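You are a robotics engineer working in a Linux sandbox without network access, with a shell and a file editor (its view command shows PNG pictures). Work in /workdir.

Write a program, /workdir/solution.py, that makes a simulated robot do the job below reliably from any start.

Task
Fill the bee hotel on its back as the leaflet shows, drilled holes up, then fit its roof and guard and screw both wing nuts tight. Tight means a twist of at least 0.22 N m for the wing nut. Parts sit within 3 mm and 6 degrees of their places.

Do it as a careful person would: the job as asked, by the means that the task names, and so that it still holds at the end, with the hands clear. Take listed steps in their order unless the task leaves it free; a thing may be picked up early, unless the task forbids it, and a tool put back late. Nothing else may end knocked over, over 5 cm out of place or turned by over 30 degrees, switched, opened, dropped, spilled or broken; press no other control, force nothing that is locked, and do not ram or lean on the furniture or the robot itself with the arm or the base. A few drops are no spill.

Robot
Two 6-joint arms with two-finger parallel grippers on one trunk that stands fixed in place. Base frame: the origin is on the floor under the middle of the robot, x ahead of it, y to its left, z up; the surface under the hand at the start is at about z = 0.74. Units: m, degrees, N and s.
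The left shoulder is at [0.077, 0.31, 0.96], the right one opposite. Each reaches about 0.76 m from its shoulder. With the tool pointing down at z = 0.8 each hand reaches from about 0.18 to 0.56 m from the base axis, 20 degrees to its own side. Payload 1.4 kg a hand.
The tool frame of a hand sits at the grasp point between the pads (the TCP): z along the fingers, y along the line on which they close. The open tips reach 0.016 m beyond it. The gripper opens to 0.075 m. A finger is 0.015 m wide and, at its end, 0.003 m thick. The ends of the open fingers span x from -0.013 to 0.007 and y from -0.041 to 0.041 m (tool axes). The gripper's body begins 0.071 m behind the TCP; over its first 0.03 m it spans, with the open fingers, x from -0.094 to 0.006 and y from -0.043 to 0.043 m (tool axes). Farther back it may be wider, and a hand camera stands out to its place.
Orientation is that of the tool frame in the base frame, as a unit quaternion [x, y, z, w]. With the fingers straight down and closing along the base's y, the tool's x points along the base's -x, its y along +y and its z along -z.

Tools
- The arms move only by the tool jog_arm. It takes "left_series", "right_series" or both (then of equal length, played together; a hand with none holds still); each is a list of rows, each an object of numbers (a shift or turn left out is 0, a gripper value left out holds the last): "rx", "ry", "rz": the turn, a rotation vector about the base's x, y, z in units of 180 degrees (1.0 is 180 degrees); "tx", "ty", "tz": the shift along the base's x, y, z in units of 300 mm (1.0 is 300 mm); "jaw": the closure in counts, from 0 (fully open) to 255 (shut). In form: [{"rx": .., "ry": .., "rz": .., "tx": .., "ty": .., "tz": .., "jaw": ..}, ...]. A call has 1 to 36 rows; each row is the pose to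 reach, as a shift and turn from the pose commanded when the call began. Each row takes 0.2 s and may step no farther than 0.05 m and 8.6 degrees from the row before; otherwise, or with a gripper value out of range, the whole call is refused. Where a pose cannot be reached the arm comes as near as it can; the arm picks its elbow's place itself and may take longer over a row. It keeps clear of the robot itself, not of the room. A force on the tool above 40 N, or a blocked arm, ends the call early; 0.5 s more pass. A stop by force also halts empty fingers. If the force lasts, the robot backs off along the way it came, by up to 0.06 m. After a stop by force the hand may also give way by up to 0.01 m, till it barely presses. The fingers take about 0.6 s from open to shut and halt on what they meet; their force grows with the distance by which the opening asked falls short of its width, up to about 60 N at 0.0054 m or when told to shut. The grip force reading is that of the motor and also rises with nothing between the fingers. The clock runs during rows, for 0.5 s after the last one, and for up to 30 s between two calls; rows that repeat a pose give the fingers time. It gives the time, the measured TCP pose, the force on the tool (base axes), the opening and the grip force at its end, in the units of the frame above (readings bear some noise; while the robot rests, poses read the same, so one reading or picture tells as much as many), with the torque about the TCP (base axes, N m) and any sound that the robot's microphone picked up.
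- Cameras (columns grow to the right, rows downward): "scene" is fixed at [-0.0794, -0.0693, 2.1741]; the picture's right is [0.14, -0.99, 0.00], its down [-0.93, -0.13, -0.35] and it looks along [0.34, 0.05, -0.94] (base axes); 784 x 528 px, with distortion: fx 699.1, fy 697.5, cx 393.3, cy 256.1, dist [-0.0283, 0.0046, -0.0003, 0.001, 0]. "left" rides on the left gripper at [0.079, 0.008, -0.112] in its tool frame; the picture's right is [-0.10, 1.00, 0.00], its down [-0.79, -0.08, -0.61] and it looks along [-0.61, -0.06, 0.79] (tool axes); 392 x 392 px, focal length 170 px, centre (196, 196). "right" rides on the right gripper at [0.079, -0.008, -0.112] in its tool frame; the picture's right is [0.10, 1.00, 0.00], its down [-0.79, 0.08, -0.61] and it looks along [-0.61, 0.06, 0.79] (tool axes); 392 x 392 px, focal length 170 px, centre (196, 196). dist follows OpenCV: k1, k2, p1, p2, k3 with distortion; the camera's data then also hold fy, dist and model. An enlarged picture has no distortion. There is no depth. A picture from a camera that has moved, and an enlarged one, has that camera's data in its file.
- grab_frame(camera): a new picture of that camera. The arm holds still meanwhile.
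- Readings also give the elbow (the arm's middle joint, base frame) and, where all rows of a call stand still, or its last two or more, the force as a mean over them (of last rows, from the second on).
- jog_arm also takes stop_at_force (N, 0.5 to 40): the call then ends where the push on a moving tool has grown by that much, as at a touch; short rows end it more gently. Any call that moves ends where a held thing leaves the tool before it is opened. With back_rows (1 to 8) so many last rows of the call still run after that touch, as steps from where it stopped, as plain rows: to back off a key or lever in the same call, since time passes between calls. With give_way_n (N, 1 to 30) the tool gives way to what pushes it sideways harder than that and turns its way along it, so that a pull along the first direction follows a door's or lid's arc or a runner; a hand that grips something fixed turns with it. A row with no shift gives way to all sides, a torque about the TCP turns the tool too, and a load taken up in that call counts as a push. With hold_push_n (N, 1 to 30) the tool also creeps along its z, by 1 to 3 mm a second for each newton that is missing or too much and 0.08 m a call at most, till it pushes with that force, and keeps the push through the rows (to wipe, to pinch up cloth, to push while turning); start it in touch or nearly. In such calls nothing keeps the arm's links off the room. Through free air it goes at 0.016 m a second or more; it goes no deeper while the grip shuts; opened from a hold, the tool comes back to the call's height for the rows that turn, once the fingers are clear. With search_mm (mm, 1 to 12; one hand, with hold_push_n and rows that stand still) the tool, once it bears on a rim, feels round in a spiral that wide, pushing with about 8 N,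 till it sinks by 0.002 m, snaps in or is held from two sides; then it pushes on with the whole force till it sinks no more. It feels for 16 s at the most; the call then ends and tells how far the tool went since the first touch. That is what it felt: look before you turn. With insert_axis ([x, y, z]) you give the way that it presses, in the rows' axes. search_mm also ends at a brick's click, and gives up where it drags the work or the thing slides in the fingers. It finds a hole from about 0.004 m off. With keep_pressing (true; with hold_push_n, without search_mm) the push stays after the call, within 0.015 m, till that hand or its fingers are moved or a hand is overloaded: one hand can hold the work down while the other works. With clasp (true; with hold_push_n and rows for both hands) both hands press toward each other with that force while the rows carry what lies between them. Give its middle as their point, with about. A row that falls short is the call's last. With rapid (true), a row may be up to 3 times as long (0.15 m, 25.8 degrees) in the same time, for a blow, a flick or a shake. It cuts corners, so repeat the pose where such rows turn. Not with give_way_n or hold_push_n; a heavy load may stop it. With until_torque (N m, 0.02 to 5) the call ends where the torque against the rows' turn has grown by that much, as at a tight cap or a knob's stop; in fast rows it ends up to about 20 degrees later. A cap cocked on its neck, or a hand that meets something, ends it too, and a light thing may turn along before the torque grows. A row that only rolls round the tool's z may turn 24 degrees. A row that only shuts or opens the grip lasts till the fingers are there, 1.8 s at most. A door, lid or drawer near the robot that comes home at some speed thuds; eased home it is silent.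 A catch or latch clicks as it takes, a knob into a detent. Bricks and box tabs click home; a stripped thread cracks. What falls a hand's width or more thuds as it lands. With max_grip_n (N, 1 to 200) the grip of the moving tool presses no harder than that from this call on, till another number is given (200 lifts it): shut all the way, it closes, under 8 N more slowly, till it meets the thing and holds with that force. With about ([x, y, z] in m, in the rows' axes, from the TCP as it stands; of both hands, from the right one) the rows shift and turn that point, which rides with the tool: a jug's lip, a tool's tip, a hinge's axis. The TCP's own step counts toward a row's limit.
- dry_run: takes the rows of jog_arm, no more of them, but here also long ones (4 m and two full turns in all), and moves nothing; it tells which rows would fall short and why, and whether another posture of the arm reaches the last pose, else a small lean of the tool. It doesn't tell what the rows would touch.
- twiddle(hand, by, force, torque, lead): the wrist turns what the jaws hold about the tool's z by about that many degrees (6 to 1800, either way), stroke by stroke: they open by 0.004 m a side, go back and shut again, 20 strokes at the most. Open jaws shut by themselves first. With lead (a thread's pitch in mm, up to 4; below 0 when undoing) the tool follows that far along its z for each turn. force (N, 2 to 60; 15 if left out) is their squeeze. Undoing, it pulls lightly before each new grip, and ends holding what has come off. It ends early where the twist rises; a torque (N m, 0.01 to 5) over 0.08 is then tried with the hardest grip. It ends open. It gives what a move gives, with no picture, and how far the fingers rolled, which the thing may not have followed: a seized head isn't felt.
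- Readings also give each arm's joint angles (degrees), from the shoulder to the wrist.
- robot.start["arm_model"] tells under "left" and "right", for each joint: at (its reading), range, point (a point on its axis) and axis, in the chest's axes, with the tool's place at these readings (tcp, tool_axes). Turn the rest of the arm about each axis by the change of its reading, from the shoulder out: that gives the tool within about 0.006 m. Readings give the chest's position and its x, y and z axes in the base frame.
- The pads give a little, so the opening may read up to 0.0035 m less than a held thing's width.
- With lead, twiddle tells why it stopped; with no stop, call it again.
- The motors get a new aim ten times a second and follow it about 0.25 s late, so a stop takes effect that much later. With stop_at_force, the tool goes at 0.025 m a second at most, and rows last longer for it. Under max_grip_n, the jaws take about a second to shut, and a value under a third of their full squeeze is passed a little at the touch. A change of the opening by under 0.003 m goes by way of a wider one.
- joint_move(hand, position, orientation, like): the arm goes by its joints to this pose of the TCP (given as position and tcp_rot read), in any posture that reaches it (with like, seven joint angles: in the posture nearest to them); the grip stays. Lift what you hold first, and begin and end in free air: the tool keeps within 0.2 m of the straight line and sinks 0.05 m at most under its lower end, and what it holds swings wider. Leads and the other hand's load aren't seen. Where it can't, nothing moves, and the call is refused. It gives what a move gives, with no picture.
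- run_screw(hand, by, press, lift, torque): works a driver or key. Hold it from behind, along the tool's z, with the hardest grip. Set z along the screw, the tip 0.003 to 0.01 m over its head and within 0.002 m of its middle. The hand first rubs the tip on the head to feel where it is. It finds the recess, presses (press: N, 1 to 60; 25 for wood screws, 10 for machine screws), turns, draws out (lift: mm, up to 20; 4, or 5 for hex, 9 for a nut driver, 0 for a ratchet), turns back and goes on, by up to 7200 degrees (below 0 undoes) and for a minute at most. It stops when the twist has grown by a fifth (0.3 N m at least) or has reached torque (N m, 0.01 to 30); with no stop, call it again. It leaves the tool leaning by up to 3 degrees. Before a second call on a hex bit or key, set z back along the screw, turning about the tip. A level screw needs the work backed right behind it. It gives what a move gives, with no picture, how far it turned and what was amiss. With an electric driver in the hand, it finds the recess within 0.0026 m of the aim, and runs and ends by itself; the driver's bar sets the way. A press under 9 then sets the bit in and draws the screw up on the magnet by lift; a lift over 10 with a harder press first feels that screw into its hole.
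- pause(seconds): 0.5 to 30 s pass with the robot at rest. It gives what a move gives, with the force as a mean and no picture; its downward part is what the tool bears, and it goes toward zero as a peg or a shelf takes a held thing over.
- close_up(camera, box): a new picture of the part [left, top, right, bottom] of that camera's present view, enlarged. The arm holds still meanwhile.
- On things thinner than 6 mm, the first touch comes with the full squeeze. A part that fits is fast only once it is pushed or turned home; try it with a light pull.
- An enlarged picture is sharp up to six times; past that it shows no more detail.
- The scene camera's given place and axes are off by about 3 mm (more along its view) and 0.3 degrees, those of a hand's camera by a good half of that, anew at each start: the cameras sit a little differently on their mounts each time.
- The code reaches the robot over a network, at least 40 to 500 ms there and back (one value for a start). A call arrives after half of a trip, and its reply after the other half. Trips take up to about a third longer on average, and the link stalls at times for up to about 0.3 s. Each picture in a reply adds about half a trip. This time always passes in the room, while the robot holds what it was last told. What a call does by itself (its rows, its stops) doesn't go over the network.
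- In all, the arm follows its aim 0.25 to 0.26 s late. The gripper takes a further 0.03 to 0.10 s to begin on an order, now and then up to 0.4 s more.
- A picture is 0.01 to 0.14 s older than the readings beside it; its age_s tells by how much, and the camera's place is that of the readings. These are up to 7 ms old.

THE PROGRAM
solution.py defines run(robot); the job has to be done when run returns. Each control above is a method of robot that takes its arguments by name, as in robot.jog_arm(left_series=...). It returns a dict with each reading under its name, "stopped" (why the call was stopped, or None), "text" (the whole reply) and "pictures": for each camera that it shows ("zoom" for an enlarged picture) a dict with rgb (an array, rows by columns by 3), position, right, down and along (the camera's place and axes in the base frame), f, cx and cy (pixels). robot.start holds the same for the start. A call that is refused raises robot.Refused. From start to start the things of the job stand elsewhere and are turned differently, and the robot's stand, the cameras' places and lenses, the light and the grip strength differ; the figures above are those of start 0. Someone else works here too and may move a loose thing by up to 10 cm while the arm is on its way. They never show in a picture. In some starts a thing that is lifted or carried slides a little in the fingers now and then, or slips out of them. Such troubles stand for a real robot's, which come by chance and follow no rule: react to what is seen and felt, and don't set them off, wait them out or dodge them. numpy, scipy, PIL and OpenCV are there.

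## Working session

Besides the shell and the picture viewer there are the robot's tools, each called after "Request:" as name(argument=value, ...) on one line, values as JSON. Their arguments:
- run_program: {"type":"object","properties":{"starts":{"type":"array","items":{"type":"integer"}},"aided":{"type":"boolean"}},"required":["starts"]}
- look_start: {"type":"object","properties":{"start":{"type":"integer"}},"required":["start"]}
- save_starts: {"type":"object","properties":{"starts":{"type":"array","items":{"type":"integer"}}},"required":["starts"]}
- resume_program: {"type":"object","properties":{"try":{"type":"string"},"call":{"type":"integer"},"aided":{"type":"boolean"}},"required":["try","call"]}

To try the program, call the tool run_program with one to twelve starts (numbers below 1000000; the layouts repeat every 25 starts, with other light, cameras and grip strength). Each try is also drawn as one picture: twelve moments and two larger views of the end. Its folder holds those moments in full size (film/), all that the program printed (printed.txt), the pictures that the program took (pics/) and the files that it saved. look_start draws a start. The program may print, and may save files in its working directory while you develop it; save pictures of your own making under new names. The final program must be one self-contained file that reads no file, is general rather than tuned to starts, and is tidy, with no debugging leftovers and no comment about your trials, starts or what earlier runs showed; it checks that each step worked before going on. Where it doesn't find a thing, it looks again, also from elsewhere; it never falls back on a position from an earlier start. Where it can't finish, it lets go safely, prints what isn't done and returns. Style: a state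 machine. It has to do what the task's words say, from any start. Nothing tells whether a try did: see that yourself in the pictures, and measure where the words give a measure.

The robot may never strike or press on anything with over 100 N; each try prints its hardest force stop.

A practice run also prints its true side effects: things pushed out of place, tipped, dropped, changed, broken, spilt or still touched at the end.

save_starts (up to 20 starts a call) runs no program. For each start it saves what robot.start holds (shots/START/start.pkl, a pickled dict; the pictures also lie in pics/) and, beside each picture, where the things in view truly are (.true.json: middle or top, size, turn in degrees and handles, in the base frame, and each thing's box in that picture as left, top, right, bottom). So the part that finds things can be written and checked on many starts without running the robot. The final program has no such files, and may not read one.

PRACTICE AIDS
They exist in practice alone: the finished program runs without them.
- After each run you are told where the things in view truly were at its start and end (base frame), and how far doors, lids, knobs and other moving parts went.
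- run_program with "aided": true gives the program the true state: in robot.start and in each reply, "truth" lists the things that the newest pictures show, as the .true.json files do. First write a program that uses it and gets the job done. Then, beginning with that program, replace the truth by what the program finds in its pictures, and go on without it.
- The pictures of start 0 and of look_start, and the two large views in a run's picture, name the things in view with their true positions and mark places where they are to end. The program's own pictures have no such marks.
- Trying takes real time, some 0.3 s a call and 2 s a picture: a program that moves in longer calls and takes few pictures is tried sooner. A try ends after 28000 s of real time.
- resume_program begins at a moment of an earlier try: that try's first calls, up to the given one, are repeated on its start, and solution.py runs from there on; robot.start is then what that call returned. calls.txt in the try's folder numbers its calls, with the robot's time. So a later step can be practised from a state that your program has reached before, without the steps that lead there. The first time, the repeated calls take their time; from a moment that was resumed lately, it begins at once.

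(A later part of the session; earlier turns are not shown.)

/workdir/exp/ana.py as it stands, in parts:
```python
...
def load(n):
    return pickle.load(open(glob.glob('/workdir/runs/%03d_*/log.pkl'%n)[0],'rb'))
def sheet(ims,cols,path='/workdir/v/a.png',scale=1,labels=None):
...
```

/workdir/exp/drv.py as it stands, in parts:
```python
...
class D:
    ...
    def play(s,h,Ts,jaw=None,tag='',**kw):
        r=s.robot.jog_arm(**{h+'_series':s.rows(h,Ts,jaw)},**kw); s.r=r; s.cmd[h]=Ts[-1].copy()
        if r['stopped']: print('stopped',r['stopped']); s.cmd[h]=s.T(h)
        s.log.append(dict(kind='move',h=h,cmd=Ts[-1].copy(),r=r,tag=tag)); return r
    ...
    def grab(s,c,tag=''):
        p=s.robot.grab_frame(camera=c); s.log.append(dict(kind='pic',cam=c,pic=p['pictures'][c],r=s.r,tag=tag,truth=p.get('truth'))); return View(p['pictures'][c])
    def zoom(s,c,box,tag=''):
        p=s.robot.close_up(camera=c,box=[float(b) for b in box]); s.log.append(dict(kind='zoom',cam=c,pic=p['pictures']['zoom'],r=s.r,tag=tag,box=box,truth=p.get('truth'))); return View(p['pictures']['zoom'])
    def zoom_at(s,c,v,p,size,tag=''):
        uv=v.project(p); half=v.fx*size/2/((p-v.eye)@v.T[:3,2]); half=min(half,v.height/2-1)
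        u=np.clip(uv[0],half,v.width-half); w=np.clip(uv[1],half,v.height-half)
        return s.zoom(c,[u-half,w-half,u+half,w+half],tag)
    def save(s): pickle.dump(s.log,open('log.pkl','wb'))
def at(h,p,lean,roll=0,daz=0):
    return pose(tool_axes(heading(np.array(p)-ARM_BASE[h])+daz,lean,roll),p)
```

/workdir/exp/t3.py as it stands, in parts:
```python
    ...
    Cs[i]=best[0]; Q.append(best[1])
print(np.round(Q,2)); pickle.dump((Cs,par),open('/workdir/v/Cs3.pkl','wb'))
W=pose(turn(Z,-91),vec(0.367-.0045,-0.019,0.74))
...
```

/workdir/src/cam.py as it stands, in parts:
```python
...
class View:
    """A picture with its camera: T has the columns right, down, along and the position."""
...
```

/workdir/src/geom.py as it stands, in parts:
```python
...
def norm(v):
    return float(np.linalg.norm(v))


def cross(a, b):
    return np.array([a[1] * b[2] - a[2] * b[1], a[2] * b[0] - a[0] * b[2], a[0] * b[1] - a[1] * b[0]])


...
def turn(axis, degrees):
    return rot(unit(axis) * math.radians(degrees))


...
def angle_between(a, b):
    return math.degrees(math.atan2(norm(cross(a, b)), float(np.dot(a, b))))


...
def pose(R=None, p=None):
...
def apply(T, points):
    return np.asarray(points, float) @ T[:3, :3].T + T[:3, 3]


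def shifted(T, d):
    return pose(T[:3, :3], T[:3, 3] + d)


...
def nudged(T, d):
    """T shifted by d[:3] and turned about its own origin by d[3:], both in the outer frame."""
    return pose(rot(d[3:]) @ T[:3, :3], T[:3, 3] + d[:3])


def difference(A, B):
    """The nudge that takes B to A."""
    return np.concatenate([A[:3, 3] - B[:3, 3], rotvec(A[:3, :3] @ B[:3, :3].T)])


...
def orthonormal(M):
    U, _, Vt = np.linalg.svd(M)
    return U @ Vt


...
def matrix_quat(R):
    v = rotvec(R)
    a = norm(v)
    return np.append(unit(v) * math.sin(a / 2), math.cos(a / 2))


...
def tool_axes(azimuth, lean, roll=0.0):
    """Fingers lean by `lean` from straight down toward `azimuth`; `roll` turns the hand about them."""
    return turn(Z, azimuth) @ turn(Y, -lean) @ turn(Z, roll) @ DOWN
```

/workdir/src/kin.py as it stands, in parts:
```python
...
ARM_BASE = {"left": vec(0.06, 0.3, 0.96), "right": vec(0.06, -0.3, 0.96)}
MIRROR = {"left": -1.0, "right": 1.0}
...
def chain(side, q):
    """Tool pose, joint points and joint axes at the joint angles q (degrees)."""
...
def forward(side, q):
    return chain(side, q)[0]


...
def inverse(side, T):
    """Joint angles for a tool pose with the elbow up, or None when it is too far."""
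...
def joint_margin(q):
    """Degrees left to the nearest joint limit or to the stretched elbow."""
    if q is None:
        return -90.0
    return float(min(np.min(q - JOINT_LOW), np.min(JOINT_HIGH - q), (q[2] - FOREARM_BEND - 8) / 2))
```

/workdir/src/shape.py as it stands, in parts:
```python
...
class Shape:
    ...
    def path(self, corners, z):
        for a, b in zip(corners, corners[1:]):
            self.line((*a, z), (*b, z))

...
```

```bash
cd /workdir/exp; cat > t4.py <<'EOF'
from case_id import *
L=load(4); zs=[e for e in L if e['kind']=='zoom'][1:]
views=[View(e['pic']) for e in zs]; Cs,par=pickle.load(open('/workdir/v/Cs3.pkl','rb'))
W=pose(turn(Z,-91),vec(0.367-.0045,-0.019,0.74))
mass=[0,1.47,0.98,0.47,0.40,0.9]
def torques(h,q):
    T,P,A=chain(h,q)
    com=[P[0],(P[1]+P[2])/2,(P[2]+P[3])/2,(P[3]+P[4])/2,P[5],apply(T,vec(-.03,0,-.11))]
    return np.array([sum(A[j]@cross(com[k]-P[j],-9.81*mass[k]*Z) for k in range(j,6)) for j in range(6)])
for h in ('right','left'):
  D=[(e,v,C) for e,v,C in zip(zs,views,Cs) if e['cam']==h]
  M0=pose(orthonormal(np.mean([(inv(rT(e['r'],h))@v.T)[:3,:3] for e,v,C in D],0)),np.mean([(inv(rT(e['r'],h))@v.T)[:3,3] for e,v,C in D],0))
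  print('mount spread',np.std([difference(inv(rT(e['r'],h))@v.T,M0) for e,v,C in D],0)*np.repeat([1000,57.3],3))
  qs=[inverse(h,v.T@inv(M0)) for e,v,C in D]
  print('q diff',np.std([q-rq(e['r'],h) for q,(e,v,C) in zip(qs,D)],0),np.mean([q-rq(e['r'],h) for q,(e,v,C) in zip(qs,D)],0))
  def pred(x,q,mode):
      dq=x[:6].copy()
      if mode>=1: dq+=x[15:21]*torques(h,q)
      if mode>=2: dq+=x[21:27]*(q-JOINT_HOME)/100
      return forward(h,q+dq)@nudged(M0,x[6:12])
  def res(x,mode,show=False):
      Wx=nudged(W,vec(x[12],x[13],0,0,0,x[14])); out=[]
      for q,(e,v,C) in zip(qs,D):
          Tc=pred(x,q,mode); d=difference(Tc@C,Wx); d[:3]+=cross(d[3:],vec(0,0,.06))
          out.append(d*np.repeat([1000,57.3],3))
      out=np.array(out)
      if show: return out
      return np.concatenate([(out/np.repeat([.5,.15],3)).ravel(),x[:6]/2,x[6:9]/.0015,x[9:12]/.003,x[12:14]/.0005,x[14:15]/.005,x[15:21]/.3,x[21:]/1])
  for mode in (0,1,2):
      x=least_squares(res,np.zeros(27),args=(mode,),loss='soft_l1').x; o=res(x,mode,True)
      print(h,mode,'rms',o.std(0),'\n  off',x[:6],'he',x[6:9]*1000,x[9:12]*57.3,'\n  comp',x[15:21],x[21:])
  # joint-space residuals
  x=least_squares(res,np.zeros(27),args=(1,),loss='soft_l1').x
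  Wx=nudged(W,vec(x[12],x[13],0,0,0,x[14]))
  prev=None
  for q,(e,v,C) in zip(qs,D):
      qt=inverse(h,Wx@inv(C)@inv(nudged(M0,x[6:12])))
      print(np.round(qt-q,2),np.round(torques(h,q),1), np.sign(q-prev).astype(int) if prev is not None else ''); prev=q
EOF
time python3 t4.py
```

```text
mount spread [0.306  0.3832 0.2232 0.0493 0.043  0.0447]
q diff [0.054  0.0448 0.0731 0.0482 0.0501 0.0562] [ 0.0101 -0.0582  0.0968 -0.0569 -0.0044  0.0044]
right 0 rms [0.668  0.7605 0.7196 0.1746 0.085  0.1382] 
  off [-0.3659  0.2009  0.9003  2.198  -0.5514 -1.3989] he [-1.3602 -2.7565  0.779 ] [0.0992 0.0661 0.0312] 
  comp [0. 0. 0. 0. 0. 0.] [0. 0. 0. 0. 0. 0.]
right 1 rms [0.6573 0.7195 0.6694 0.1479 0.0527 0.1396] 
  off [-0.3175 -0.1934  1.6749  2.4538 -0.5151 -1.3486] he [-1.1098 -2.7483  2.7846] [0.0786 0.1103 0.0312] 
  comp [-0.      0.0232 -0.178   0.5422  0.1943  0.0001] [0. 0. 0. 0. 0. 0.]
right 2 rms [0.5087 0.5742 0.6883 0.1486 0.0779 0.1512] 
  off [ 0.1105  0.995  -0.2883  2.6949 -0.4899 -1.3568] he [-1.3817 -2.7251  2.3921] [0.0647 0.0841 0.0313] 
  comp [ 0.     -0.0078 -0.0414  0.1794  0.0703 -0.0035] [-2.1279  0.0653  0.4799 -0.1753 -0.6833 -0.0297]
[-0.27 -0.03  0.73  2.33 -0.44 -0.99] [ 0.   8.9  5.5 -0.1 -0.1  0. ] 
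[-0.12 -0.08  0.58  2.75 -0.46 -1.32] [0.  7.8 5.9 0.5 0.  0. ] [-1 -1  1 -1 -1 -1]
[-0.27  0.22  0.74  2.15 -0.47 -1.01] [ 0.  10.5  5.2 -0.3 -0.1 -0. ] [ 1  1 -1  1  1  1]
[-0.19 -0.06  0.68  2.63 -0.45 -1.2 ] [ 0.  10.2  5.8  0.2 -0.   0. ] [-1 -1 -1 -1 -1  1]
[-0.23 -0.19  0.66  2.78 -0.51 -1.28] [ 0.   5.7  6.1  0.6 -0.  -0. ] [ 1 -1  1 -1  1  1]
[-0.3  -0.07  0.57  2.79 -0.6  -1.3 ] [ 0.   6.3  5.9  0.4 -0.2  0. ] [ 1  1 -1  1  1 -1]
[-0.35  0.04  0.93  2.44 -0.33 -1.47] [ 0.   8.6  5.9  0.5 -0.   0. ] [ 1  1 -1 -1 -1  1]
[-0.28 -0.03  0.49  2.7  -0.65 -1.21] [ 0.  10.5  5.7  0.1 -0.1  0. ] [-1  1 -1  1 -1 -1]
[-0.28  0.12  0.47  2.66 -0.4  -1.14] [ 0.   8.3  5.3 -0.1 -0.   0. ] [ 1 -1  1 -1 -1  1]
[-0.31  0.05  0.52  2.62 -0.76 -1.48] [ 0.  10.8  5.7  0.2  0.1 -0. ] [-1  1 -1 -1  1  1]
[-0.45  0.14  0.44  2.94 -0.34 -1.54] [ 0.   7.7  5.7  0.5  0.1 -0. ] [ 1 -1  1 -1 -1 -1]
[-0.41 -0.01  0.99  2.27 -0.6  -1.35] [ 0.   9.6  5.5  0.2 -0.1  0. ] [ 1  1 -1  1  1 -1]
[-0.06  0.09  0.54  2.64 -0.36 -1.12] [ 0.   8.2  5.5  0.1 -0.   0. ] [-1 -1  1  1 -1  1]
[-0.16 -0.12  0.71  2.57 -0.38 -1.26] [ 0.   7.   5.6  0.2  0.1 -0. ] [-1 -1  1 -1 -1  1]
[-0.39  0.13  0.67  2.57 -0.5  -1.44] [ 0.   8.3  5.7  0.4 -0.  -0. ] [ 1  1 -1 -1  1  1]
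[-0.18  0.14  0.39  2.87 -0.31 -1.25] [ 0.   7.1  5.4  0.2  0.  -0. ] [-1 -1  1  1 -1 -1]
[-0.53 -0.01  0.84  2.37 -0.6  -1.48] [ 0.   7.9  5.5  0.3 -0.  -0. ] [ 1  1 -1 -1  1  1]
[-0.05 -0.23  0.92  2.42 -0.65 -1.18] [ 0.   7.6  5.8  0.2 -0.1  0. ] [-1 -1 -1  1  1  1]
[-0.37  0.16  0.62  2.51 -0.24 -1.22] [ 0.  11.7  5.6  0.1  0.   0. ] [ 1  1 -1  1 -1  1]
[-0.38  0.03  0.78  2.5  -0.55 -1.5 ] [ 0.   7.1  5.9  0.6 -0.1 -0. ] [ 1 -1  1 -1  1  1]
[-0.38 -0.05  0.88  2.43 -0.58 -1.51] [ 0.   7.1  5.8  0.5 -0.1 -0. ] [ 1  1  1 -1 -1 -1]
[-0.14  0.29  0.22  3.13 -0.31 -1.54] [0.  9.9 5.8 0.6 0.  0. ] [-1  1 -1 -1 -1 -1]
mount spread [0.2966 0.4448 0.233  0.0442 0.0599 0.0541]
q diff [0.0639 0.0632 0.0815 0.0372 0.036  0.0451] [-0.0004  0.0374 -0.05    0.0224  0.0051  0.0054]
left 0 rms [1.096  1.2641 0.4402 0.1748 0.1169 0.1891] 
  off [-0.3011 -0.1344  0.8054  0.1555 -0.2732 -1.8735] he [ 0.1482 -0.0928  0.9068] [ 0.0651 -0.0357  0.013 ] 
  comp [0. 0. 0. 0. 0. 0.] [0. 0. 0. 0. 0. 0.]
left 1 rms [1.0239 1.3482 0.4374 0.1544 0.1139 0.189 ] 
  off [-0.3005  0.067  -0.2499  0.3708 -0.2649 -1.9043] he [ 0.2446 -0.12    2.0258] [ 0.1    -0.0366  0.014 ] 
  comp [ 0.     -0.0063  0.1031  0.2224  0.131   0.0264] [0. 0. 0. 0. 0. 0.]
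left 2 rms [0.753  1.1095 0.4523 0.1654 0.1006 0.1438] 
  off [ 0.5452  0.7298 -0.0971  0.2988 -0.3595 -1.9055] he [ 0.454  -0.4836 -0.2403] [ 0.0694 -0.0852  0.0241] 
  comp [ 0.     -0.021   0.0458  0.4929  0.0954 -0.0353] [-2.349  -0.1561  0.1201  0.7611 -0.8508 -0.1935]
[-0.4  -0.04  0.42  0.44 -0.25 -1.89] [0.  9.3 5.9 0.4 0.  0. ] 
[-0.55  0.28 -0.1   0.97 -0.05 -1.94] [ 0.   9.8  5.8  0.2 -0.   0. ] [ 1  1 -1  1  1  1]
[-0.13 -0.17  0.73  0.11 -0.27 -1.81] [ 0.  10.6  5.6  0.   0.  -0. ] [-1  1 -1  1  1  1]
[-0.04 -0.01  0.36  0.55 -0.05 -1.88] [ 0.   7.1  5.8  0.7  0.1 -0. ] [-1 -1  1 -1 -1 -1]
[-0.49  0.09  0.41  0.54  0.   -1.92] [ 0.   8.8  5.7  0.4 -0.   0. ] [ 1  1 -1  1  1  1]
[-0.13  0.17  0.23  0.61 -0.16 -1.93] [0.  8.4 6.  0.8 0.1 0. ] [-1 -1  1 -1 -1 -1]
[-0.03 -0.12  0.5   0.37 -0.19 -1.79] [ 0.   9.4  5.9  0.3  0.1 -0. ] [-1  1 -1  1  1  1]
[-0.44  0.02  0.32  0.58 -0.21 -1.99] [0.  6.5 5.6 0.5 0.  0. ] [ 1 -1  1 -1 -1 -1]
[-0.14 -0.11  0.55  0.06 -0.41 -1.66] [ 0.  11.1  5.4 -0.1 -0.  -0. ] [-1  1 -1  1  1  1]
[-0.29 -0.1   0.47  0.37 -0.05 -1.89] [ 0.   8.1  6.   0.6  0.2 -0.1] [ 1 -1  1 -1 -1  1]
[-0.5  -0.17  0.54  0.36  0.11 -1.71] [ 0.   9.4  5.9  0.4  0.1 -0. ] [ 1  1 -1  1  1 -1]
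[-0.17 -0.01  0.19  0.66 -0.07 -1.98] [ 0.   9.3  5.8  0.4  0.2 -0. ] [-1  1  1 -1 -1  1]
[-0.4  -0.13  0.38  0.59 -0.08 -1.92] [ 0.   7.6  5.7  0.4  0.1 -0. ] [ 1 -1  1 -1 -1 -1]
[-0.13 -0.08  0.34  0.42 -0.32 -1.89] [ 0.   8.5  5.8  0.4  0.1 -0. ] [-1  1 -1  1  1  1]
[-0.19  0.62 -0.71  1.19 -0.41 -2.1 ] [ 0.  11.5  5.8  0.3  0.1 -0. ] [-1  1 -1  1 -1 -1]
[-0.32 -0.01  0.42  0.37 -0.31 -1.89] [ 0.   8.7  5.8  0.4  0.1 -0. ] [ 1 -1  1 -1  1  1]
[-0.39  0.07  0.32  0.41 -0.33 -1.95] [ 0.   9.   5.7  0.5  0.  -0. ] [ 1  1  1 -1  1  1]
[-0.23  0.18  0.    0.62 -0.44 -1.9 ] [ 0.  11.8  5.5  0.   0.  -0. ] [-1  1 -1  1 -1 -1]
[-0.34  0.09  0.18  0.63 -0.21 -2.02] [ 0.   8.4  5.8  0.6  0.2 -0. ] [-1 -1  1 -1 -1  1]
[-0.39  0.01  0.48  0.31 -0.3  -1.97] [ 0.   8.5  5.9  0.5  0.1 -0. ] [ 1  1 -1  1  1  1]
[-0.01 -0.02  0.53  0.31 -0.3  -1.87] [ 0.   6.5  6.2  0.8 -0.  -0. ] [-1 -1  1 -1  1 -1]
[-0.5   0.07  0.24  0.09 -0.36 -1.83] [ 0.  11.1  5.2 -0.3  0.  -0. ] [-1  1 -1  1 -1 -1]
real	0m24.597s
user	0m24.411s
sys	0m0.087s
```

```bash
cd /workdir; cat >> exp/drv.py <<'EOF'
def goq(d,h,q1,hold=0,speed=1.0,**kw):
    q0=inverse(h,d.cmd[h]); n=1
    while True:
        Ts=[forward(h,q0+(q1-q0)*(i+1)/n) for i in range(n)]
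        ds=[difference(b,a) for a,b in zip([d.cmd[h]]+Ts,Ts)]
        if max(norm(x[:3]) for x in ds)<0.048*speed and max(norm(x[3:]) for x in ds)<0.145*speed: break
        n+=1
    Ts+=[Ts[-1]]*hold
    while Ts: r=d.play(h,Ts[:36],**kw); Ts=Ts[36:]
    for k in r:
        if 'reach' in k: print(k,r[k]); d.cmd[h]=d.T(h)
    return r
def goT(d,h,T,**kw): return goq(d,h,inverse(h,T),**kw)
def jm(d,h,T):
    r=d.robot.joint_move(hand=h,position=[float(x) for x in T[:3,3]],orientation=[float(x) for x in matrix_quat(T[:3,:3])]); d.r=r; d.cmd[h]=T.copy()
    d.log.append(dict(kind='move',h=h,cmd=T.copy(),r=r,tag='jm'))
def pause(d,h,t,tag='pause'):
    r=d.robot.pause(seconds=t); d.r=r; d.log.append(dict(kind='move',h=h,cmd=d.cmd[h].copy(),r=r,tag=tag))
EOF
cat > solution.py <<'EOF'
import sys; sys.path.insert(0,'/workdir/exp')
from drv import *
def run(robot):
    d=D(robot)
    jm(d,'right',at('right',vec(0.2,-0.55,1.0),0))
    h='left'
    T0=at(h,vec(0.40,0.0,0.90),15); q0=inverse(h,T0)
    jm(d,h,shifted(T0,Z*0.03)); 
    goT(d,h,T0,tag='s0')
    for k in range(3): pause(d,h,0.5)
    for s in list(range(1,15))+list(range(13,-15,-1))+list(range(-13,1)):
        d.play(h,[forward(h,q0+s*0.12*vec(1,1,-1,1,1,1))],tag='stair')
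    rng=np.random.default_rng(0)
    for k in range(8):
        d.play(h,[forward(h,q0+rng.normal(size=6)*1.5)],tag='away')
        d.play(h,[forward(h,q0+a*vec(.6,1,-1,1,.7,.7)) for a in (1.2,-1.0,.8,-.65,.5,-.4,.3,-.2,0)],tag='dither')
    for k in range(8):
        d.play(h,[forward(h,q0+rng.normal(size=6)*1.5)],tag='away')
        d.play(h,[forward(h,q0+a*vec(.6,1,-1,1,.7,.7)) for a in (2,2,1.5,1,.5,0)],tag='ramp')
    for k in range(3):
        d.play(h,[shifted(T0,Z*0.02)],tag='away')
        for s in range(1,11): d.play(h,[shifted(T0,Z*(0.02-0.004*s))],tag='desc')
    d.save()
EOF
cat > t1.py <<'EOF'
from exp.ana import *
from scipy.optimize import least_squares
L=load(5)
def fq(r,h):
    q=rq(r,h); T=rT(r,h); 
    def f(x):
        Tx,P,A=chain(h,x); d=difference(Tx,T)
        return np.concatenate([(x-q)/0.04,d[:3]/0.0001,d[3:]/0.0007,(P[2]-r[h+'_elbow'])/0.0002])
    s=least_squares(f,q); return s.x,s.fun
R=[]
for e in [e for e in L if e['kind']=='move' and e['h']=='left' and e['tag']!='away']:
    h=e['h']; d=difference(rT(e['r'],h),e['cmd']); q,f=fq(e['r'],h); R.append(f)
    print(e['tag'][:4], np.round(d[:3]*1000,1), np.round(rq(e['r'],h)-inverse(h,e['cmd']),2), rq(e['r'],h) if e['tag']=='stair' else '')
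print(np.mean(R,0),np.std(R,0))
EOF
```

```text
(no output)
```

Request:
run_program(starts=[7])

```text
start 7: the program ran to its end; ended at 141 s after 127 calls; force stops 0; side effects: none; picture: runs/005_start7/film.png
truly, at the start (base frame, m): hotel case middle [0.367, -0.019, 0.787], turned -91.0 degrees; long divider middle [0.555, 0.29, 0.777], turned -90.0 degrees; short divider middle [0.5, 0.29, 0.777], turned -90.0 degrees; bamboo cane middle [0.352, 0.181, 0.777], turned 74.0 degrees; bamboo cane middle [0.451, 0.29, 0.777], turned 155.0 degrees; bamboo cane middle [0.468, 0.429, 0.748], turned -179.0 degrees; bamboo cane middle [0.582, 0.203, 0.777], turned 94.0 degrees; bamboo cane middle [0.372, 0.439, 0.769], turned -159.0 degrees; bamboo cane middle [0.553, -0.107, 0.769], turned -127.0 degrees; nesting tube middle [0.371, 0.482, 0.769], turned -19.0 degrees; nesting tube middle [0.25, 0.018, 0.769], turned 111.0 degrees; nesting tube middle [0.566, 0.041, 0.751], turned -5.0 degrees; nesting tube middle [0.679, 0.282, 0.769], turned -114.0 degrees; drilled block middle [0.649, 0.389, 0.769], turned -161.0 degrees; drilled block middle [0.463, 0.122, 0.777], turned 85.0 degrees; birch log middle [0.411, 0.372, 0.777], turned -158.0 degrees
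truly, at the end (base frame, m): hotel case middle [0.367, -0.019, 0.787], turned -91.0 degrees; long divider middle [0.555, 0.29, 0.777], turned -90.0 degrees; short divider middle [0.5, 0.29, 0.777], turned -90.0 degrees; bamboo cane middle [0.352, 0.181, 0.777], turned 74.0 degrees; bamboo cane middle [0.451, 0.29, 0.777], turned 155.0 degrees; bamboo cane middle [0.468, 0.429, 0.748], turned -179.0 degrees; bamboo cane middle [0.582, 0.203, 0.777], turned 94.0 degrees; bamboo cane middle [0.372, 0.439, 0.769], turned -159.0 degrees; bamboo cane middle [0.553, -0.107, 0.769], turned -127.0 degrees; nesting tube middle [0.371, 0.482, 0.769], turned -19.0 degrees; nesting tube middle [0.25, 0.018, 0.769], turned 111.0 degrees; nesting tube middle [0.566, 0.041, 0.751], turned -5.0 degrees; nesting tube middle [0.679, 0.282, 0.769], turned -114.0 degrees; drilled block middle [0.649, 0.389, 0.769], turned -161.0 degrees; drilled block middle [0.463, 0.122, 0.777], turned 85.0 degrees; birch log middle [0.411, 0.372, 0.777], turned -158.0 degrees
```

```bash
cd /workdir; python3 t1.py
```

```text
jm [-2.3 -3.   2.4] [ 0.58 -0.23 -0.17  0.09  0.2   0.1 ] 
s0 [-0.8 -0.7  3.2] [ 0.08 -0.24 -0.18  0.32  0.   -0.1 ] 
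paus [-0.4 -0.2  3.5] [-0.02 -0.34 -0.18  0.32 -0.1  -0.1 ] 
paus [-0.4 -0.1  3.3] [-0.02 -0.34 -0.18  0.32 -0.1  -0.1 ] 
paus [-0.4 -0.1  3.2] [-0.02 -0.34 -0.18  0.32 -0.1  -0.1 ] 
stai [0.1 0.1 3.2] [-0.04 -0.46  0.04  0.1  -0.22 -0.22] [41.5 37.7 71.2 55.9 89.9 -0.1]
stai [-0.4  0.2  2.5] [-0.06 -0.38  0.06  0.08 -0.24 -0.34] [41.6 37.9 71.1 56.  90.  -0.1]
stai [-0.4  0.2  2. ] [-0.08 -0.4   0.18 -0.04 -0.16 -0.06] [41.7 38.  71.1 56.  90.2  0.3]
stai [0.4 1.  2.3] [-0.2  -0.52  0.3  -0.16 -0.38 -0.18] [41.7 38.  71.1 56.  90.1  0.3]
stai [0.4 0.7 1.9] [-0.22 -0.54  0.42 -0.28 -0.5  -0.2 ] [41.8 38.1 71.1 56.  90.1  0.4]
stai [0.5 0.2 2.1] [-0.14 -0.46  0.24 -0.3  -0.22 -0.32] [42.  38.3 70.8 56.1 90.5  0.4]
stai [0.7 0.3 2.6] [-0.16 -0.58  0.36 -0.42 -0.34 -0.34] [42.1 38.3 70.8 56.1 90.5  0.5]
stai [0.5 0.6 1.7] [-0.28 -0.5   0.48 -0.44 -0.36 -0.06] [42.1 38.5 70.8 56.2 90.6  0.9]
stai [1.2 1.2 1.9] [-0.4  -0.62  0.6  -0.56 -0.58 -0.18] [42.1 38.5 70.8 56.2 90.5  0.9]
stai [ 0.3 -0.4  1.6] [-0.02 -0.34  0.22 -0.28 -0.3  -0.2 ] [42.6 38.9 70.3 56.6 90.9  1. ]
stai [0.9 0.2 2.3] [-0.14 -0.56  0.34 -0.4  -0.32 -0.32] [42.6 38.8 70.3 56.6 91.   1. ]
stai [1.4 0.7 2.6] [-0.26 -0.68  0.46 -0.52 -0.44 -0.34] [42.6 38.8 70.3 56.6 91.   1.1]
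stai [1.4 0.4 2. ] [-0.28 -0.1  -0.32  0.16 -0.46 -0.06] [42.7 39.5 69.4 57.4 91.1  1.5]
stai [1.2 0.1 2.2] [-0.3  -0.22 -0.2   0.04 -0.48 -0.18] [42.8 39.5 69.4 57.4 91.2  1.5]
stai [ 0.5 -0.7  2.2] [-0.08 -0.1  -0.32  0.16 -0.36  0.04] [42.9 39.5 69.4 57.4 91.2  1.6]
stai [ 0.1 -0.4  1.4] [-0.06  0.02 -0.34  0.28 -0.24  0.06] [42.8 39.5 69.5 57.4 91.2  1.5]
stai [ 0.  -0.2  0.9] [-0.04  0.14 -0.46  0.4  -0.12  0.18] [42.7 39.5 69.5 57.4 91.2  1.5]
stai [-0.3 -0.5  0.2] [ 0.08  0.36 -0.68  0.52  0.    0.3 ] [42.7 39.6 69.4 57.4 91.2  1.5]
stai [-0.7  0.5 -2.4] [-0.    0.08  0.3  -0.16  0.02  0.32] [42.5 39.2 70.5 56.6 91.1  1.4]
stai [-1.6  0.  -2.6] [ 0.12  0.2   0.18 -0.04  0.14  0.54] [42.5 39.2 70.5 56.6 91.1  1.5]
stai [-1.2  0.4 -3.2] [ 0.14  0.32  0.26 -0.12  0.16  0.06] [42.4 39.2 70.7 56.4 91.   0.9]
stai [-1.7  0.  -3.6] [ 0.26  0.44  0.14 -0.    0.28  0.28] [42.4 39.2 70.7 56.4 91.   1. ]
stai [-1.  -0.1 -3.4] [ 0.28  0.46 -0.08  0.22  0.4   0.2 ] [42.3 39.1 70.6 56.5 91.   0.8]
stai [-0.3 -0.5 -3.1] [ 0.2   0.38  0.1  -0.26  0.42  0.42] [42.1 38.9 70.9 55.9 90.9  0.9]
stai [-0.9 -1.  -3.6] [ 0.32  0.5  -0.02 -0.04  0.64  0.54] [42.1 38.9 70.9 56.  91.   0.9]
stai [-1.2 -1.2 -3.9] [ 0.44  0.62 -0.14  0.08  0.66  0.56] [42.1 38.9 70.9 56.  90.9  0.8]
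stai [-1.1 -0.  -3.9] [ 0.16  0.74 -0.36  0.4   0.28  0.18] [41.7 38.9 70.8 56.2 90.4  0.3]
stai [-0.9 -0.8 -2.8] [ 0.18  0.36 -0.08  0.02  0.3   0.3 ] [41.6 38.4 71.2 55.7 90.3  0.3]
stai [-1.5 -1.2 -3.4] [ 0.3   0.58 -0.2   0.14  0.42  0.42] [41.6 38.5 71.2 55.7 90.3  0.3]
stai [-0.7 -0.5 -3.5] [ 0.22  0.6  -0.32  0.26  0.54  0.44] [41.4 38.4 71.2 55.7 90.3  0.2]
stai [-0.4  0.1 -3.8] [ 0.24  0.72 -0.44  0.38  0.56  0.36] [41.3 38.4 71.2 55.7 90.2  0. ]
stai [-0.4  0.  -2.6] [ 0.16  0.44 -0.16  0.2   0.18  0.08] [41.1 38.  71.6 55.4 89.7 -0.4]
stai [-0.5 -0.3 -2.6] [ 0.18  0.46 -0.28  0.22  0.2   0.2 ] [41.  37.9 71.6 55.3 89.6 -0.4]
stai [-1.  -0.6 -3.1] [ 0.2   0.58 -0.4   0.34  0.32  0.32] [40.9 37.9 71.6 55.3 89.6 -0.4]
stai [-1.6 -1.2 -3.4] [ 0.32  0.7  -0.52  0.46  0.44  0.44] [40.9 37.9 71.6 55.3 89.6 -0.4]
stai [-0.3  0.3 -2.3] [ 0.14  0.32  0.06 -0.02  0.36  0.36] [40.6 37.4 72.3 54.7 89.4 -0.6]
stai [-0.8 -0.3 -2.7] [ 0.26  0.44 -0.06  0.1   0.48  0.48] [40.6 37.4 72.3 54.7 89.4 -0.6]
stai [-0.9 -0.2 -3. ] [ 0.28  0.56 -0.18  0.22  0.6   0.6 ] [40.5 37.4 72.3 54.7 89.4 -0.6]
stai [-1.  -0.1 -1.9] [ 0.2  -0.02  0.4  -0.26  0.42  0.12] [40.3 36.7 73.  54.1 89.1 -1.2]
stai [-1.1  0.4 -2.5] [ 0.22  0.1   0.38 -0.24  0.54  0.14] [40.2 36.7 73.1 54.  89.1 -1.3]
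stai [-1.6  0.1 -3.3] [ 0.34  0.22  0.26 -0.12  0.66  0.26] [40.2 36.7 73.1 54.  89.1 -1.3]
stai [-1.6  0.1 -3.5] [0.36 0.34 0.14 0.1  0.78 0.38] [40.1 36.7 73.1 54.1 89.1 -1.3]
stai [-1.3  1.  -3. ] [0.14 0.32 0.16 0.18 0.26 0.16] [40.  36.8 73.  54.3 88.7 -1.4]
stai [-1.   1.  -2.2] [0.02 0.1  0.28 0.06 0.14 0.04] [40.  36.7 73.  54.3 88.7 -1.4]
stai [-1.2  0.5 -1.7] [ 0.1   0.08  0.3  -0.06  0.12  0.02] [40.2 36.8 72.9 54.3 88.8 -1.3]
stai [-0.8  0.8  0.3] [-0.02 -0.14  0.12  0.22  0.   -0.1 ] [40.2 36.7 72.6 54.7 88.8 -1.3]
stai [-0.3  1.3  0.6] [-0.14 -0.26  0.24  0.1  -0.12 -0.22] [40.2 36.7 72.6 54.7 88.8 -1.3]
stai [0.1 1.5 0.8] [-0.26 -0.28  0.36 -0.12 -0.24 -0.34] [40.2 36.8 72.6 54.6 88.8 -1.3]
stai [0.4 1.6 1.3] [-0.28 -0.5   0.48 -0.24 -0.36 -0.46] [40.3 36.7 72.6 54.6 88.8 -1.3]
stai [0.5 1.5 1.5] [-0.3  -0.12 -0.1   0.24 -0.38 -0.48] [40.4 37.2 71.9 55.2 88.9 -1.2]
stai [0.1 0.6 2.2] [-0.22 -0.34  0.02  0.12 -0.5  -0.5 ] [40.6 37.1 71.9 55.2 88.9 -1.1]
stai [0.1 0.6 2.6] [-0.04 -0.46  0.14 -0.   -0.02 -0.22] [40.9 37.1 71.9 55.2 89.5 -0.7]
stai [0.3 0.6 2.8] [-0.16 -0.58  0.26 -0.12 -0.14 -0.24] [40.9 37.1 71.9 55.2 89.5 -0.6]
stai [0.6 0.9 3.1] [-0.18 -0.6   0.38 -0.24 -0.26 -0.36] [41.  37.2 71.9 55.2 89.5 -0.6]
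stai [0.1 0.4 2.9] [-0.2  -0.82  0.7  -0.56 -0.38 -0.28] [41.1 37.1 72.1 55.  89.5 -0.4]
stai [-0.2  0.9  1.1] [-0.22 -0.14 -0.08  0.22 -0.5  -0.4 ] [41.2 37.9 71.2 55.9 89.5 -0.4]
dith [0.2 0.5 0.9] [-0.12  0.06 -0.38  0.42 -0.2  -0.2 ] 
dith [-0.5  0.4 -0.3] [-0.02 -0.04  0.12  0.02  0.   -0.  ] 
dith [-0.6  0.1 -1.3] [ 0.08  0.16  0.02  0.02  0.1  -0.  ] 
dith [-0.3  0.4  0.1] [-0.02 -0.04  0.12  0.02  0.   -0.1 ] 
dith [ 0.7 -0.6  1.1] [-0.02  0.06 -0.28  0.22 -0.1  -0.1 ] 
dith [ 0.3  0.1 -0.1] [-0.02  0.06 -0.08  0.12  0.   -0.  ] 
dith [-0.1  0.1 -0.5] [-0.02 -0.04  0.22 -0.28 -0.2  -0.2 ] 
dith [ 0.  -0.4 -0.2] [ 0.08  0.06 -0.08 -0.08  0.   -0.  ] 
ramp [-0.7 -0.4 -4.1] [ 0.18  0.96 -0.78  0.62  0.3   0.4 ] 
ramp [-1.1 -0.1 -3.3] [ 0.18  0.66 -0.38  0.42  0.3   0.1 ] 
ramp [-1.1 -0.4 -4.5] [ 0.28  0.76 -0.18  0.22  0.4   0.2 ] 
ramp [-1.3  0.4 -2.3] [ 0.08  0.26  0.02  0.12  0.1  -0.  ] 
ramp [-1.2 -0.6 -3.4] [ 0.18  0.76 -0.58  0.52  0.2   0.2 ] 
ramp [-1.   0.7 -4. ] [ 0.08  0.46  0.12  0.02  0.1  -0.  ] 
ramp [-0.7  0.3 -3.5] [ 0.08  0.46 -0.08  0.12  0.3   0.2 ] 
ramp [-1.3  0.2 -2.1] [ 0.18  0.16  0.12  0.12  0.3  -0.  ] 
desc [ 0.  -0.5  0.4] [ 0.18  0.24 -0.49  0.35  0.4  -0.  ] 
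desc [-0.2  0.1 -0.4] [ 0.18  0.19 -0.12  0.23  0.4  -0.  ] 
desc [-0.1  0.2  0.6] [ 0.08  0.13 -0.33  0.4   0.4  -0.1 ] 
desc [ 0.   0.1 -0.3] [ 0.18  0.05 -0.02  0.06  0.4  -0.  ] 
desc [-0.6  0.6  0.6] [ 0.18 -0.04 -0.08  0.22  0.4  -0.1 ] 
desc [-0.8  0.5 -0.1] [ 0.08 -0.15  0.19  0.06  0.1  -0.  ] 
desc [ 0.2 -0.8  2.5] [ 0.08 -0.17 -0.33  0.2   0.2  -0.  ] 
desc [ 0.8 -0.3  2.9] [-0.02 -0.1  -0.52  0.43  0.2  -0.1 ] 
desc [ 0.5 -0.2  2.5] [ 0.08 -0.25 -0.2   0.15  0.2  -0.1 ] 
desc [ 0.6 -0.9  3.6] [ 0.08 -0.21 -0.55  0.46  0.2  -0.  ] 
desc [ 1.  -0.  -1.1] [-0.02  0.64 -0.89  0.55  0.1  -0.1 ] 
desc [ 0.  -0.4 -0.8] [ 0.08  0.49 -0.72  0.53  0.2  -0.1 ] 
desc [-0.1 -0.1 -1.5] [ 0.08  0.43 -0.43  0.4   0.2  -0.1 ] 
desc [ 0.2  0.3 -1.6] [ 0.08  0.35 -0.22  0.16  0.2  -0.1 ] 
desc [0.7 0.1 0.5] [-0.02  0.26 -0.48  0.42  0.2  -0.1 ] 
desc [-0.6  0.2  0.4] [ 0.08  0.15 -0.31  0.36  0.2  -0.1 ] 
desc [-0.7  0.8  0.4] [ 0.08  0.03 -0.13  0.4   0.2  -0.1 ] 
desc [-1.1 -0.8  1.1] [ 0.28 -0.1  -0.12  0.33  0.2  -0.  ] 
desc [-0.2  0.5  2.9] [-0.02 -0.25 -0.2   0.45  0.2  -0.1 ] 
desc [0.1 0.  3.8] [ 0.08 -0.41 -0.25  0.46  0.2  -0.1 ] 
desc [-0.4  0.8 -0.1] [-0.02  0.04 -0.09  0.25  0.1  -0.1 ] 
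desc [-1.   1.6 -1.3] [-0.02 -0.01  0.28  0.13  0.1  -0.1 ] 
desc [-1.4  0.1  0.2] [ 0.18 -0.07  0.07  0.2   0.2  -0.1 ] 
desc [-0.7  0.8  0.5] [ 0.08 -0.15  0.08  0.16  0.2  -0.1 ] 
desc [-0.3  0.4  1.6] [ 0.08 -0.24 -0.08  0.22  0.2  -0.1 ] 
desc [0.1 1.3 2.6] [-0.02 -0.35 -0.01  0.26  0.1  -0.1 ] 
desc [0.6 0.4 3.1] [-0.02 -0.27 -0.23  0.3   0.1  -0.1 ] 
desc [-0.2  1.5  2.2] [-0.02 -0.4   0.08  0.23  0.1  -0.1 ] 
desc [-0.2  0.8  3. ] [-0.02 -0.45  0.    0.25  0.2  -0.1 ] 
desc [0.5 0.2 3.6] [-0.02 -0.31 -0.35  0.46  0.1  -0.1 ] 
[ 0.1177  0.3184 -0.1096  0.1526  0.0333  0.0749  0.0786 -0.1646 -0.1696  0.1306  0.0377 -0.0827  0.2854  0.6302  1.2458] [0.9495 1.4753 1.471  0.9703 0.9746 0.7427 1.0166 0.9859 1.338  0.9422 0.9775 0.768  6.7446 5.9241 6.4609]
```

```bash
cd /workdir; cat > solution.py <<'EOF'
import sys; sys.path.insert(0,'/workdir/exp')
from drv import *
def run(robot):
    d=D(robot)
    jm(d,'right',at('right',vec(0.1,-0.6,1.05),0)); jm(d,'left',at('left',vec(0.1,0.6,1.05),0))
    v=d.grab('scene'); truth={}
    for p in (vec(.57,-.44,.78),vec(.42,-.22,.76),vec(.4,-.45,.76),vec(.55,.29,.76),vec(.4,.3,.76)):
        d.zoom_at('scene',v,p,0.3,'scene')
        for t in d.log[-1]['truth']: truth[(t['name'],tuple(t['centre']))]=t
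    for t in truth.values():
        if t['name'] not in ('bamboo cane','nesting tube','drilled block'): print(t)
    rng=np.random.default_rng(1); seen={}
    for t in sorted(truth.values(),key=lambda t:t['centre'][1]):
        c=np.array(t['centre']); h='left' if c[1]>0 else 'right'; name=t['name']
        if name=='hotel case' or t['tilt']>80 and 'nut' not in name: continue
        if name in seen and 'nut' not in name or norm((c-ARM_BASE[h])[:2])>0.56: continue
        seen[name]=1; size=max(t['size']); k=0; big=size>0.1; tries=0
        while k<(8 if big else 4) and tries<5000:
            tries+=1
            p=vec(c[0]+rng.uniform(-.1,.1),c[1]+rng.uniform(-.1,.1),rng.uniform(0.885,0.94) if big else rng.uniform(0.85,0.87) if h=='left' else 0.87)
            T=at(h,p,rng.uniform(-15,30),rng.uniform(-100,100),rng.uniform(-40,40))
            if joint_margin(inverse(h,T))<4: continue
            cam=apply(T,vec(.079,0,-.113)); al=T[:3,:3]@vec(-.55,0,.83)
            if cam[2]<0.91 or angle_between(al,c-cam)>18: continue
            k+=1
            goT(d,h,T,hold=1)
            M=pose(orthonormal(np.array([[-.0975*(-MIRROR[h]),.995,0],[-.787,-.077*(-MIRROR[h]),-.612],[-.6095,-.06*(-MIRROR[h]),.7905]]).T),vec(.079,.008*(-MIRROR[h]),-.113))
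            v=View(dict(robot.start['pictures'][h])); v.T=T@M
            d.zoom_at(h,v,c,size*1.25+0.03,name); d.log[-1]['thing']=t
    # fingers
    goT(d,'left',shifted(d.cmd['left'],Z*0.05))
    goT(d,'right',shifted(d.cmd['right'],Z*0.05))
    jm(d,'right',pose(tool_axes(60,35),vec(0.33,-0.05,1.0)))
    v=d.grab('right','f')
    for jaw in (0,128,255):
        d.play('right',[d.cmd['right']]*3,jaw=jaw); d.zoom('right',[98,130,294,326],'own')
    d.play('right',[d.cmd['right']]*3,jaw=0)
    for roll in (-90,-45,0,45,90):
        jm(d,'left',pose(tool_axes(-30,0,roll),vec(0.38,0.09,0.97)))
        v=d.grab('right','f'); d.zoom_at('right',v,apply(d.T('left'),vec(-0.01,0,-0.03)),0.14,'finger')
    d.save()
EOF
```

```text
(no output)
```

Request:
run_program(starts=[7], aided=true)

```text
start 7: the program crashed; ended at 0 s after 1 calls; force stops 0; side effects: none; picture: runs/006_start7/film.png
truly, at the start (base frame, m): hotel case middle [0.367, -0.019, 0.787], turned -91.0 degrees; long divider middle [0.555, 0.29, 0.777], turned -90.0 degrees; short divider middle [0.5, 0.29, 0.777], turned -90.0 degrees; bamboo cane middle [0.352, 0.181, 0.777], turned 74.0 degrees; bamboo cane middle [0.451, 0.29, 0.777], turned 155.0 degrees; bamboo cane middle [0.468, 0.429, 0.748], turned -179.0 degrees; bamboo cane middle [0.582, 0.203, 0.777], turned 94.0 degrees; bamboo cane middle [0.372, 0.439, 0.769], turned -159.0 degrees; bamboo cane middle [0.553, -0.107, 0.769], turned -127.0 degrees; nesting tube middle [0.371, 0.482, 0.769], turned -19.0 degrees; nesting tube middle [0.25, 0.018, 0.769], turned 111.0 degrees; nesting tube middle [0.566, 0.041, 0.751], turned -5.0 degrees; nesting tube middle [0.679, 0.282, 0.769], turned -114.0 degrees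; drilled block middle [0.649, 0.389, 0.769], turned -161.0 degrees; drilled block middle [0.463, 0.122, 0.777], turned 85.0 degrees; birch log middle [0.411, 0.372, 0.777], turned -158.0 degrees
truly, at the end (base frame, m): hotel case middle [0.367, -0.019, 0.787], turned -91.0 degrees; long divider middle [0.555, 0.29, 0.777], turned -90.0 degrees; short divider middle [0.5, 0.29, 0.777], turned -90.0 degrees; bamboo cane middle [0.352, 0.181, 0.777], turned 74.0 degrees; bamboo cane middle [0.451, 0.29, 0.777], turned 155.0 degrees; bamboo cane middle [0.468, 0.429, 0.748], turned -179.0 degrees; bamboo cane middle [0.582, 0.203, 0.777], turned 94.0 degrees; bamboo cane middle [0.372, 0.439, 0.769], turned -159.0 degrees; bamboo cane middle [0.553, -0.107, 0.769], turned -127.0 degrees; nesting tube middle [0.371, 0.482, 0.769], turned -19.0 degrees; nesting tube middle [0.25, 0.018, 0.769], turned 111.0 degrees; nesting tube middle [0.566, 0.041, 0.751], turned -5.0 degrees; nesting tube middle [0.679, 0.282, 0.769], turned -114.0 degrees; drilled block middle [0.649, 0.389, 0.769], turned -161.0 degrees; drilled block middle [0.463, 0.122, 0.777], turned 85.0 degrees; birch log middle [0.411, 0.372, 0.777], turned -158.0 degrees
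Traceback (most recent call last):
  File "solution.py", line 5, in run
    jm(d,'right',at('right',vec(0.1,-0.6,1.05),0)); jm(d,'left',at('left',vec(0.1,0.6,1.05),0))
    ~~^^^^^^^^^^^^^^^^^^^^^^^^^^^^^^^^^^^^^^^^^^^^
  File "/workdir/exp/drv.py", line 52, in jm
    r=d.robot.joint_move(hand=h,position=[float(x) for x in T[:3,3]],orientation=[float(x) for x in matrix_quat(T[:3,:3])]); d.r=r; d.cmd[h]=T.copy()
Refused: it found no way there; nothing moved
```

```bash
cd /workdir; sed -i "s/jm(d,'right',at('right',vec(0.1,-0.6,1.05),0)); jm(d,'left',at('left',vec(0.1,0.6,1.05),0))/goT(d,'right',at('right',vec(0.15,-0.6,1.0),5)); goT(d,'left',at('left',vec(0.15,0.6,1.0),5))/; s/jm(d,/goT(d,/" solution.py; python3 -c "
from exp.ana import *
print(inverse('right',pose(tool_axes(60,35),vec(0.33,-0.05,1.0))),inverse('left',pose(tool_axes(-30,0,90),vec(0.38,0.09,0.97))),inverse('left',pose(tool_axes(-30,0,-90),vec(0.38,0.09,0.97))))"
```

```text
[ 39.5703  -0.2306 104.1426  42.8165  78.4507 -16.9682] [26.6849 24.8044 76.5353 78.6603 90.     86.6849] [ 39.7797  26.032   74.7556  79.2123  90.     -80.2203]
```

Request:
run_program(starts=[7], aided=true)

```text
start 7: the program ran to its end; ended at 143 s after 98 calls; force stops 0; side effects: none; picture: runs/007_start7/film.png
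truly, at the start (base frame, m): hotel case middle [0.367, -0.019, 0.787], turned -91.0 degrees; long divider middle [0.555, 0.29, 0.777], turned -90.0 degrees; short divider middle [0.5, 0.29, 0.777], turned -90.0 degrees; bamboo cane middle [0.352, 0.181, 0.777], turned 74.0 degrees; bamboo cane middle [0.451, 0.29, 0.777], turned 155.0 degrees; bamboo cane middle [0.468, 0.429, 0.748], turned -179.0 degrees; bamboo cane middle [0.582, 0.203, 0.777], turned 94.0 degrees; bamboo cane middle [0.372, 0.439, 0.769], turned -159.0 degrees; bamboo cane middle [0.553, -0.107, 0.769], turned -127.0 degrees; nesting tube middle [0.371, 0.482, 0.769], turned -19.0 degrees; nesting tube middle [0.25, 0.018, 0.769], turned 111.0 degrees; nesting tube middle [0.566, 0.041, 0.751], turned -5.0 degrees; nesting tube middle [0.679, 0.282, 0.769], turned -114.0 degrees; drilled block middle [0.649, 0.389, 0.769], turned -161.0 degrees; drilled block middle [0.463, 0.122, 0.777], turned 85.0 degrees; birch log middle [0.411, 0.372, 0.777], turned -158.0 degrees
truly, at the end (base frame, m): hotel case middle [0.367, -0.019, 0.787], turned -91.0 degrees; long divider middle [0.555, 0.29, 0.777], turned -90.0 degrees; short divider middle [0.5, 0.29, 0.777], turned -90.0 degrees; bamboo cane middle [0.352, 0.181, 0.777], turned 74.0 degrees; bamboo cane middle [0.451, 0.29, 0.777], turned 155.0 degrees; bamboo cane middle [0.468, 0.429, 0.748], turned -179.0 degrees; bamboo cane middle [0.582, 0.203, 0.777], turned 94.0 degrees; bamboo cane middle [0.372, 0.439, 0.769], turned -159.0 degrees; bamboo cane middle [0.553, -0.107, 0.769], turned -127.0 degrees; nesting tube middle [0.371, 0.482, 0.769], turned -19.0 degrees; nesting tube middle [0.25, 0.018, 0.769], turned 111.0 degrees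; nesting tube middle [0.566, 0.041, 0.751], turned -5.0 degrees; nesting tube middle [0.679, 0.282, 0.769], turned -114.0 degrees; drilled block middle [0.649, 0.389, 0.769], turned -161.0 degrees; drilled block middle [0.463, 0.122, 0.777], turned 85.0 degrees; birch log middle [0.411, 0.372, 0.777], turned -158.0 degrees
{'name': 'hotel case', 'centre': [0.367, -0.019, 0.787], 'size': [0.17, 0.157, 0.094], 'yaw': -91.0, 'tilt': 0, 'foot_top_z': [0.74, 0.834]}
{'name': 'long divider', 'centre': [0.555, 0.29, 0.777], 'size': [0.147, 0.008, 0.058], 'yaw': -90.0, 'tilt': 0, 'foot_top_z': [0.748, 0.806]}
{'name': 'short divider', 'centre': [0.5, 0.29, 0.777], 'size': [0.125, 0.008, 0.058], 'yaw': -90.0, 'tilt': 0, 'foot_top_z': [0.748, 0.806]}
{'name': 'birch log', 'centre': [0.411, 0.372, 0.777], 'size': [0.05, 0.05, 0.058], 'yaw': -158.0, 'tilt': 0, 'foot_top_z': [0.748, 0.806]}
left hand out of reach, approached as far as the arm can row 20 (row 20: the arm would meet the robot's body; short by 0.007 m and 2.0 degrees)
```

```bash
cd /workdir; cat > t1.py <<'EOF'
from exp.ana import *
L=load(7)
zs=[e for e in L if e['kind']=='zoom']
print([e['tag'] for e in zs])
sheet([e['pic']['rgb'] for e in zs if e['tag'] in ('own','finger')],4)
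sheet([e['pic']['rgb'] for e in zs if e['tag'] not in ('own','finger','scene')][::2],4,'v/b.png')
EOF
python3 t1.py
```

```text
['scene', 'scene', 'scene', 'scene', 'scene', 'bamboo cane', 'bamboo cane', 'bamboo cane', 'bamboo cane', 'nesting tube', 'nesting tube', 'nesting tube', 'nesting tube', 'drilled block', 'drilled block', 'drilled block', 'drilled block', 'long divider', 'long divider', 'long divider', 'long divider', 'long divider', 'long divider', 'long divider', 'long divider', 'short divider', 'short divider', 'short divider', 'short divider', 'short divider', 'short divider', 'short divider', 'short divider', 'birch log', 'birch log', 'birch log', 'birch log', 'own', 'own', 'own', 'finger', 'finger', 'finger', 'finger', 'finger']
```

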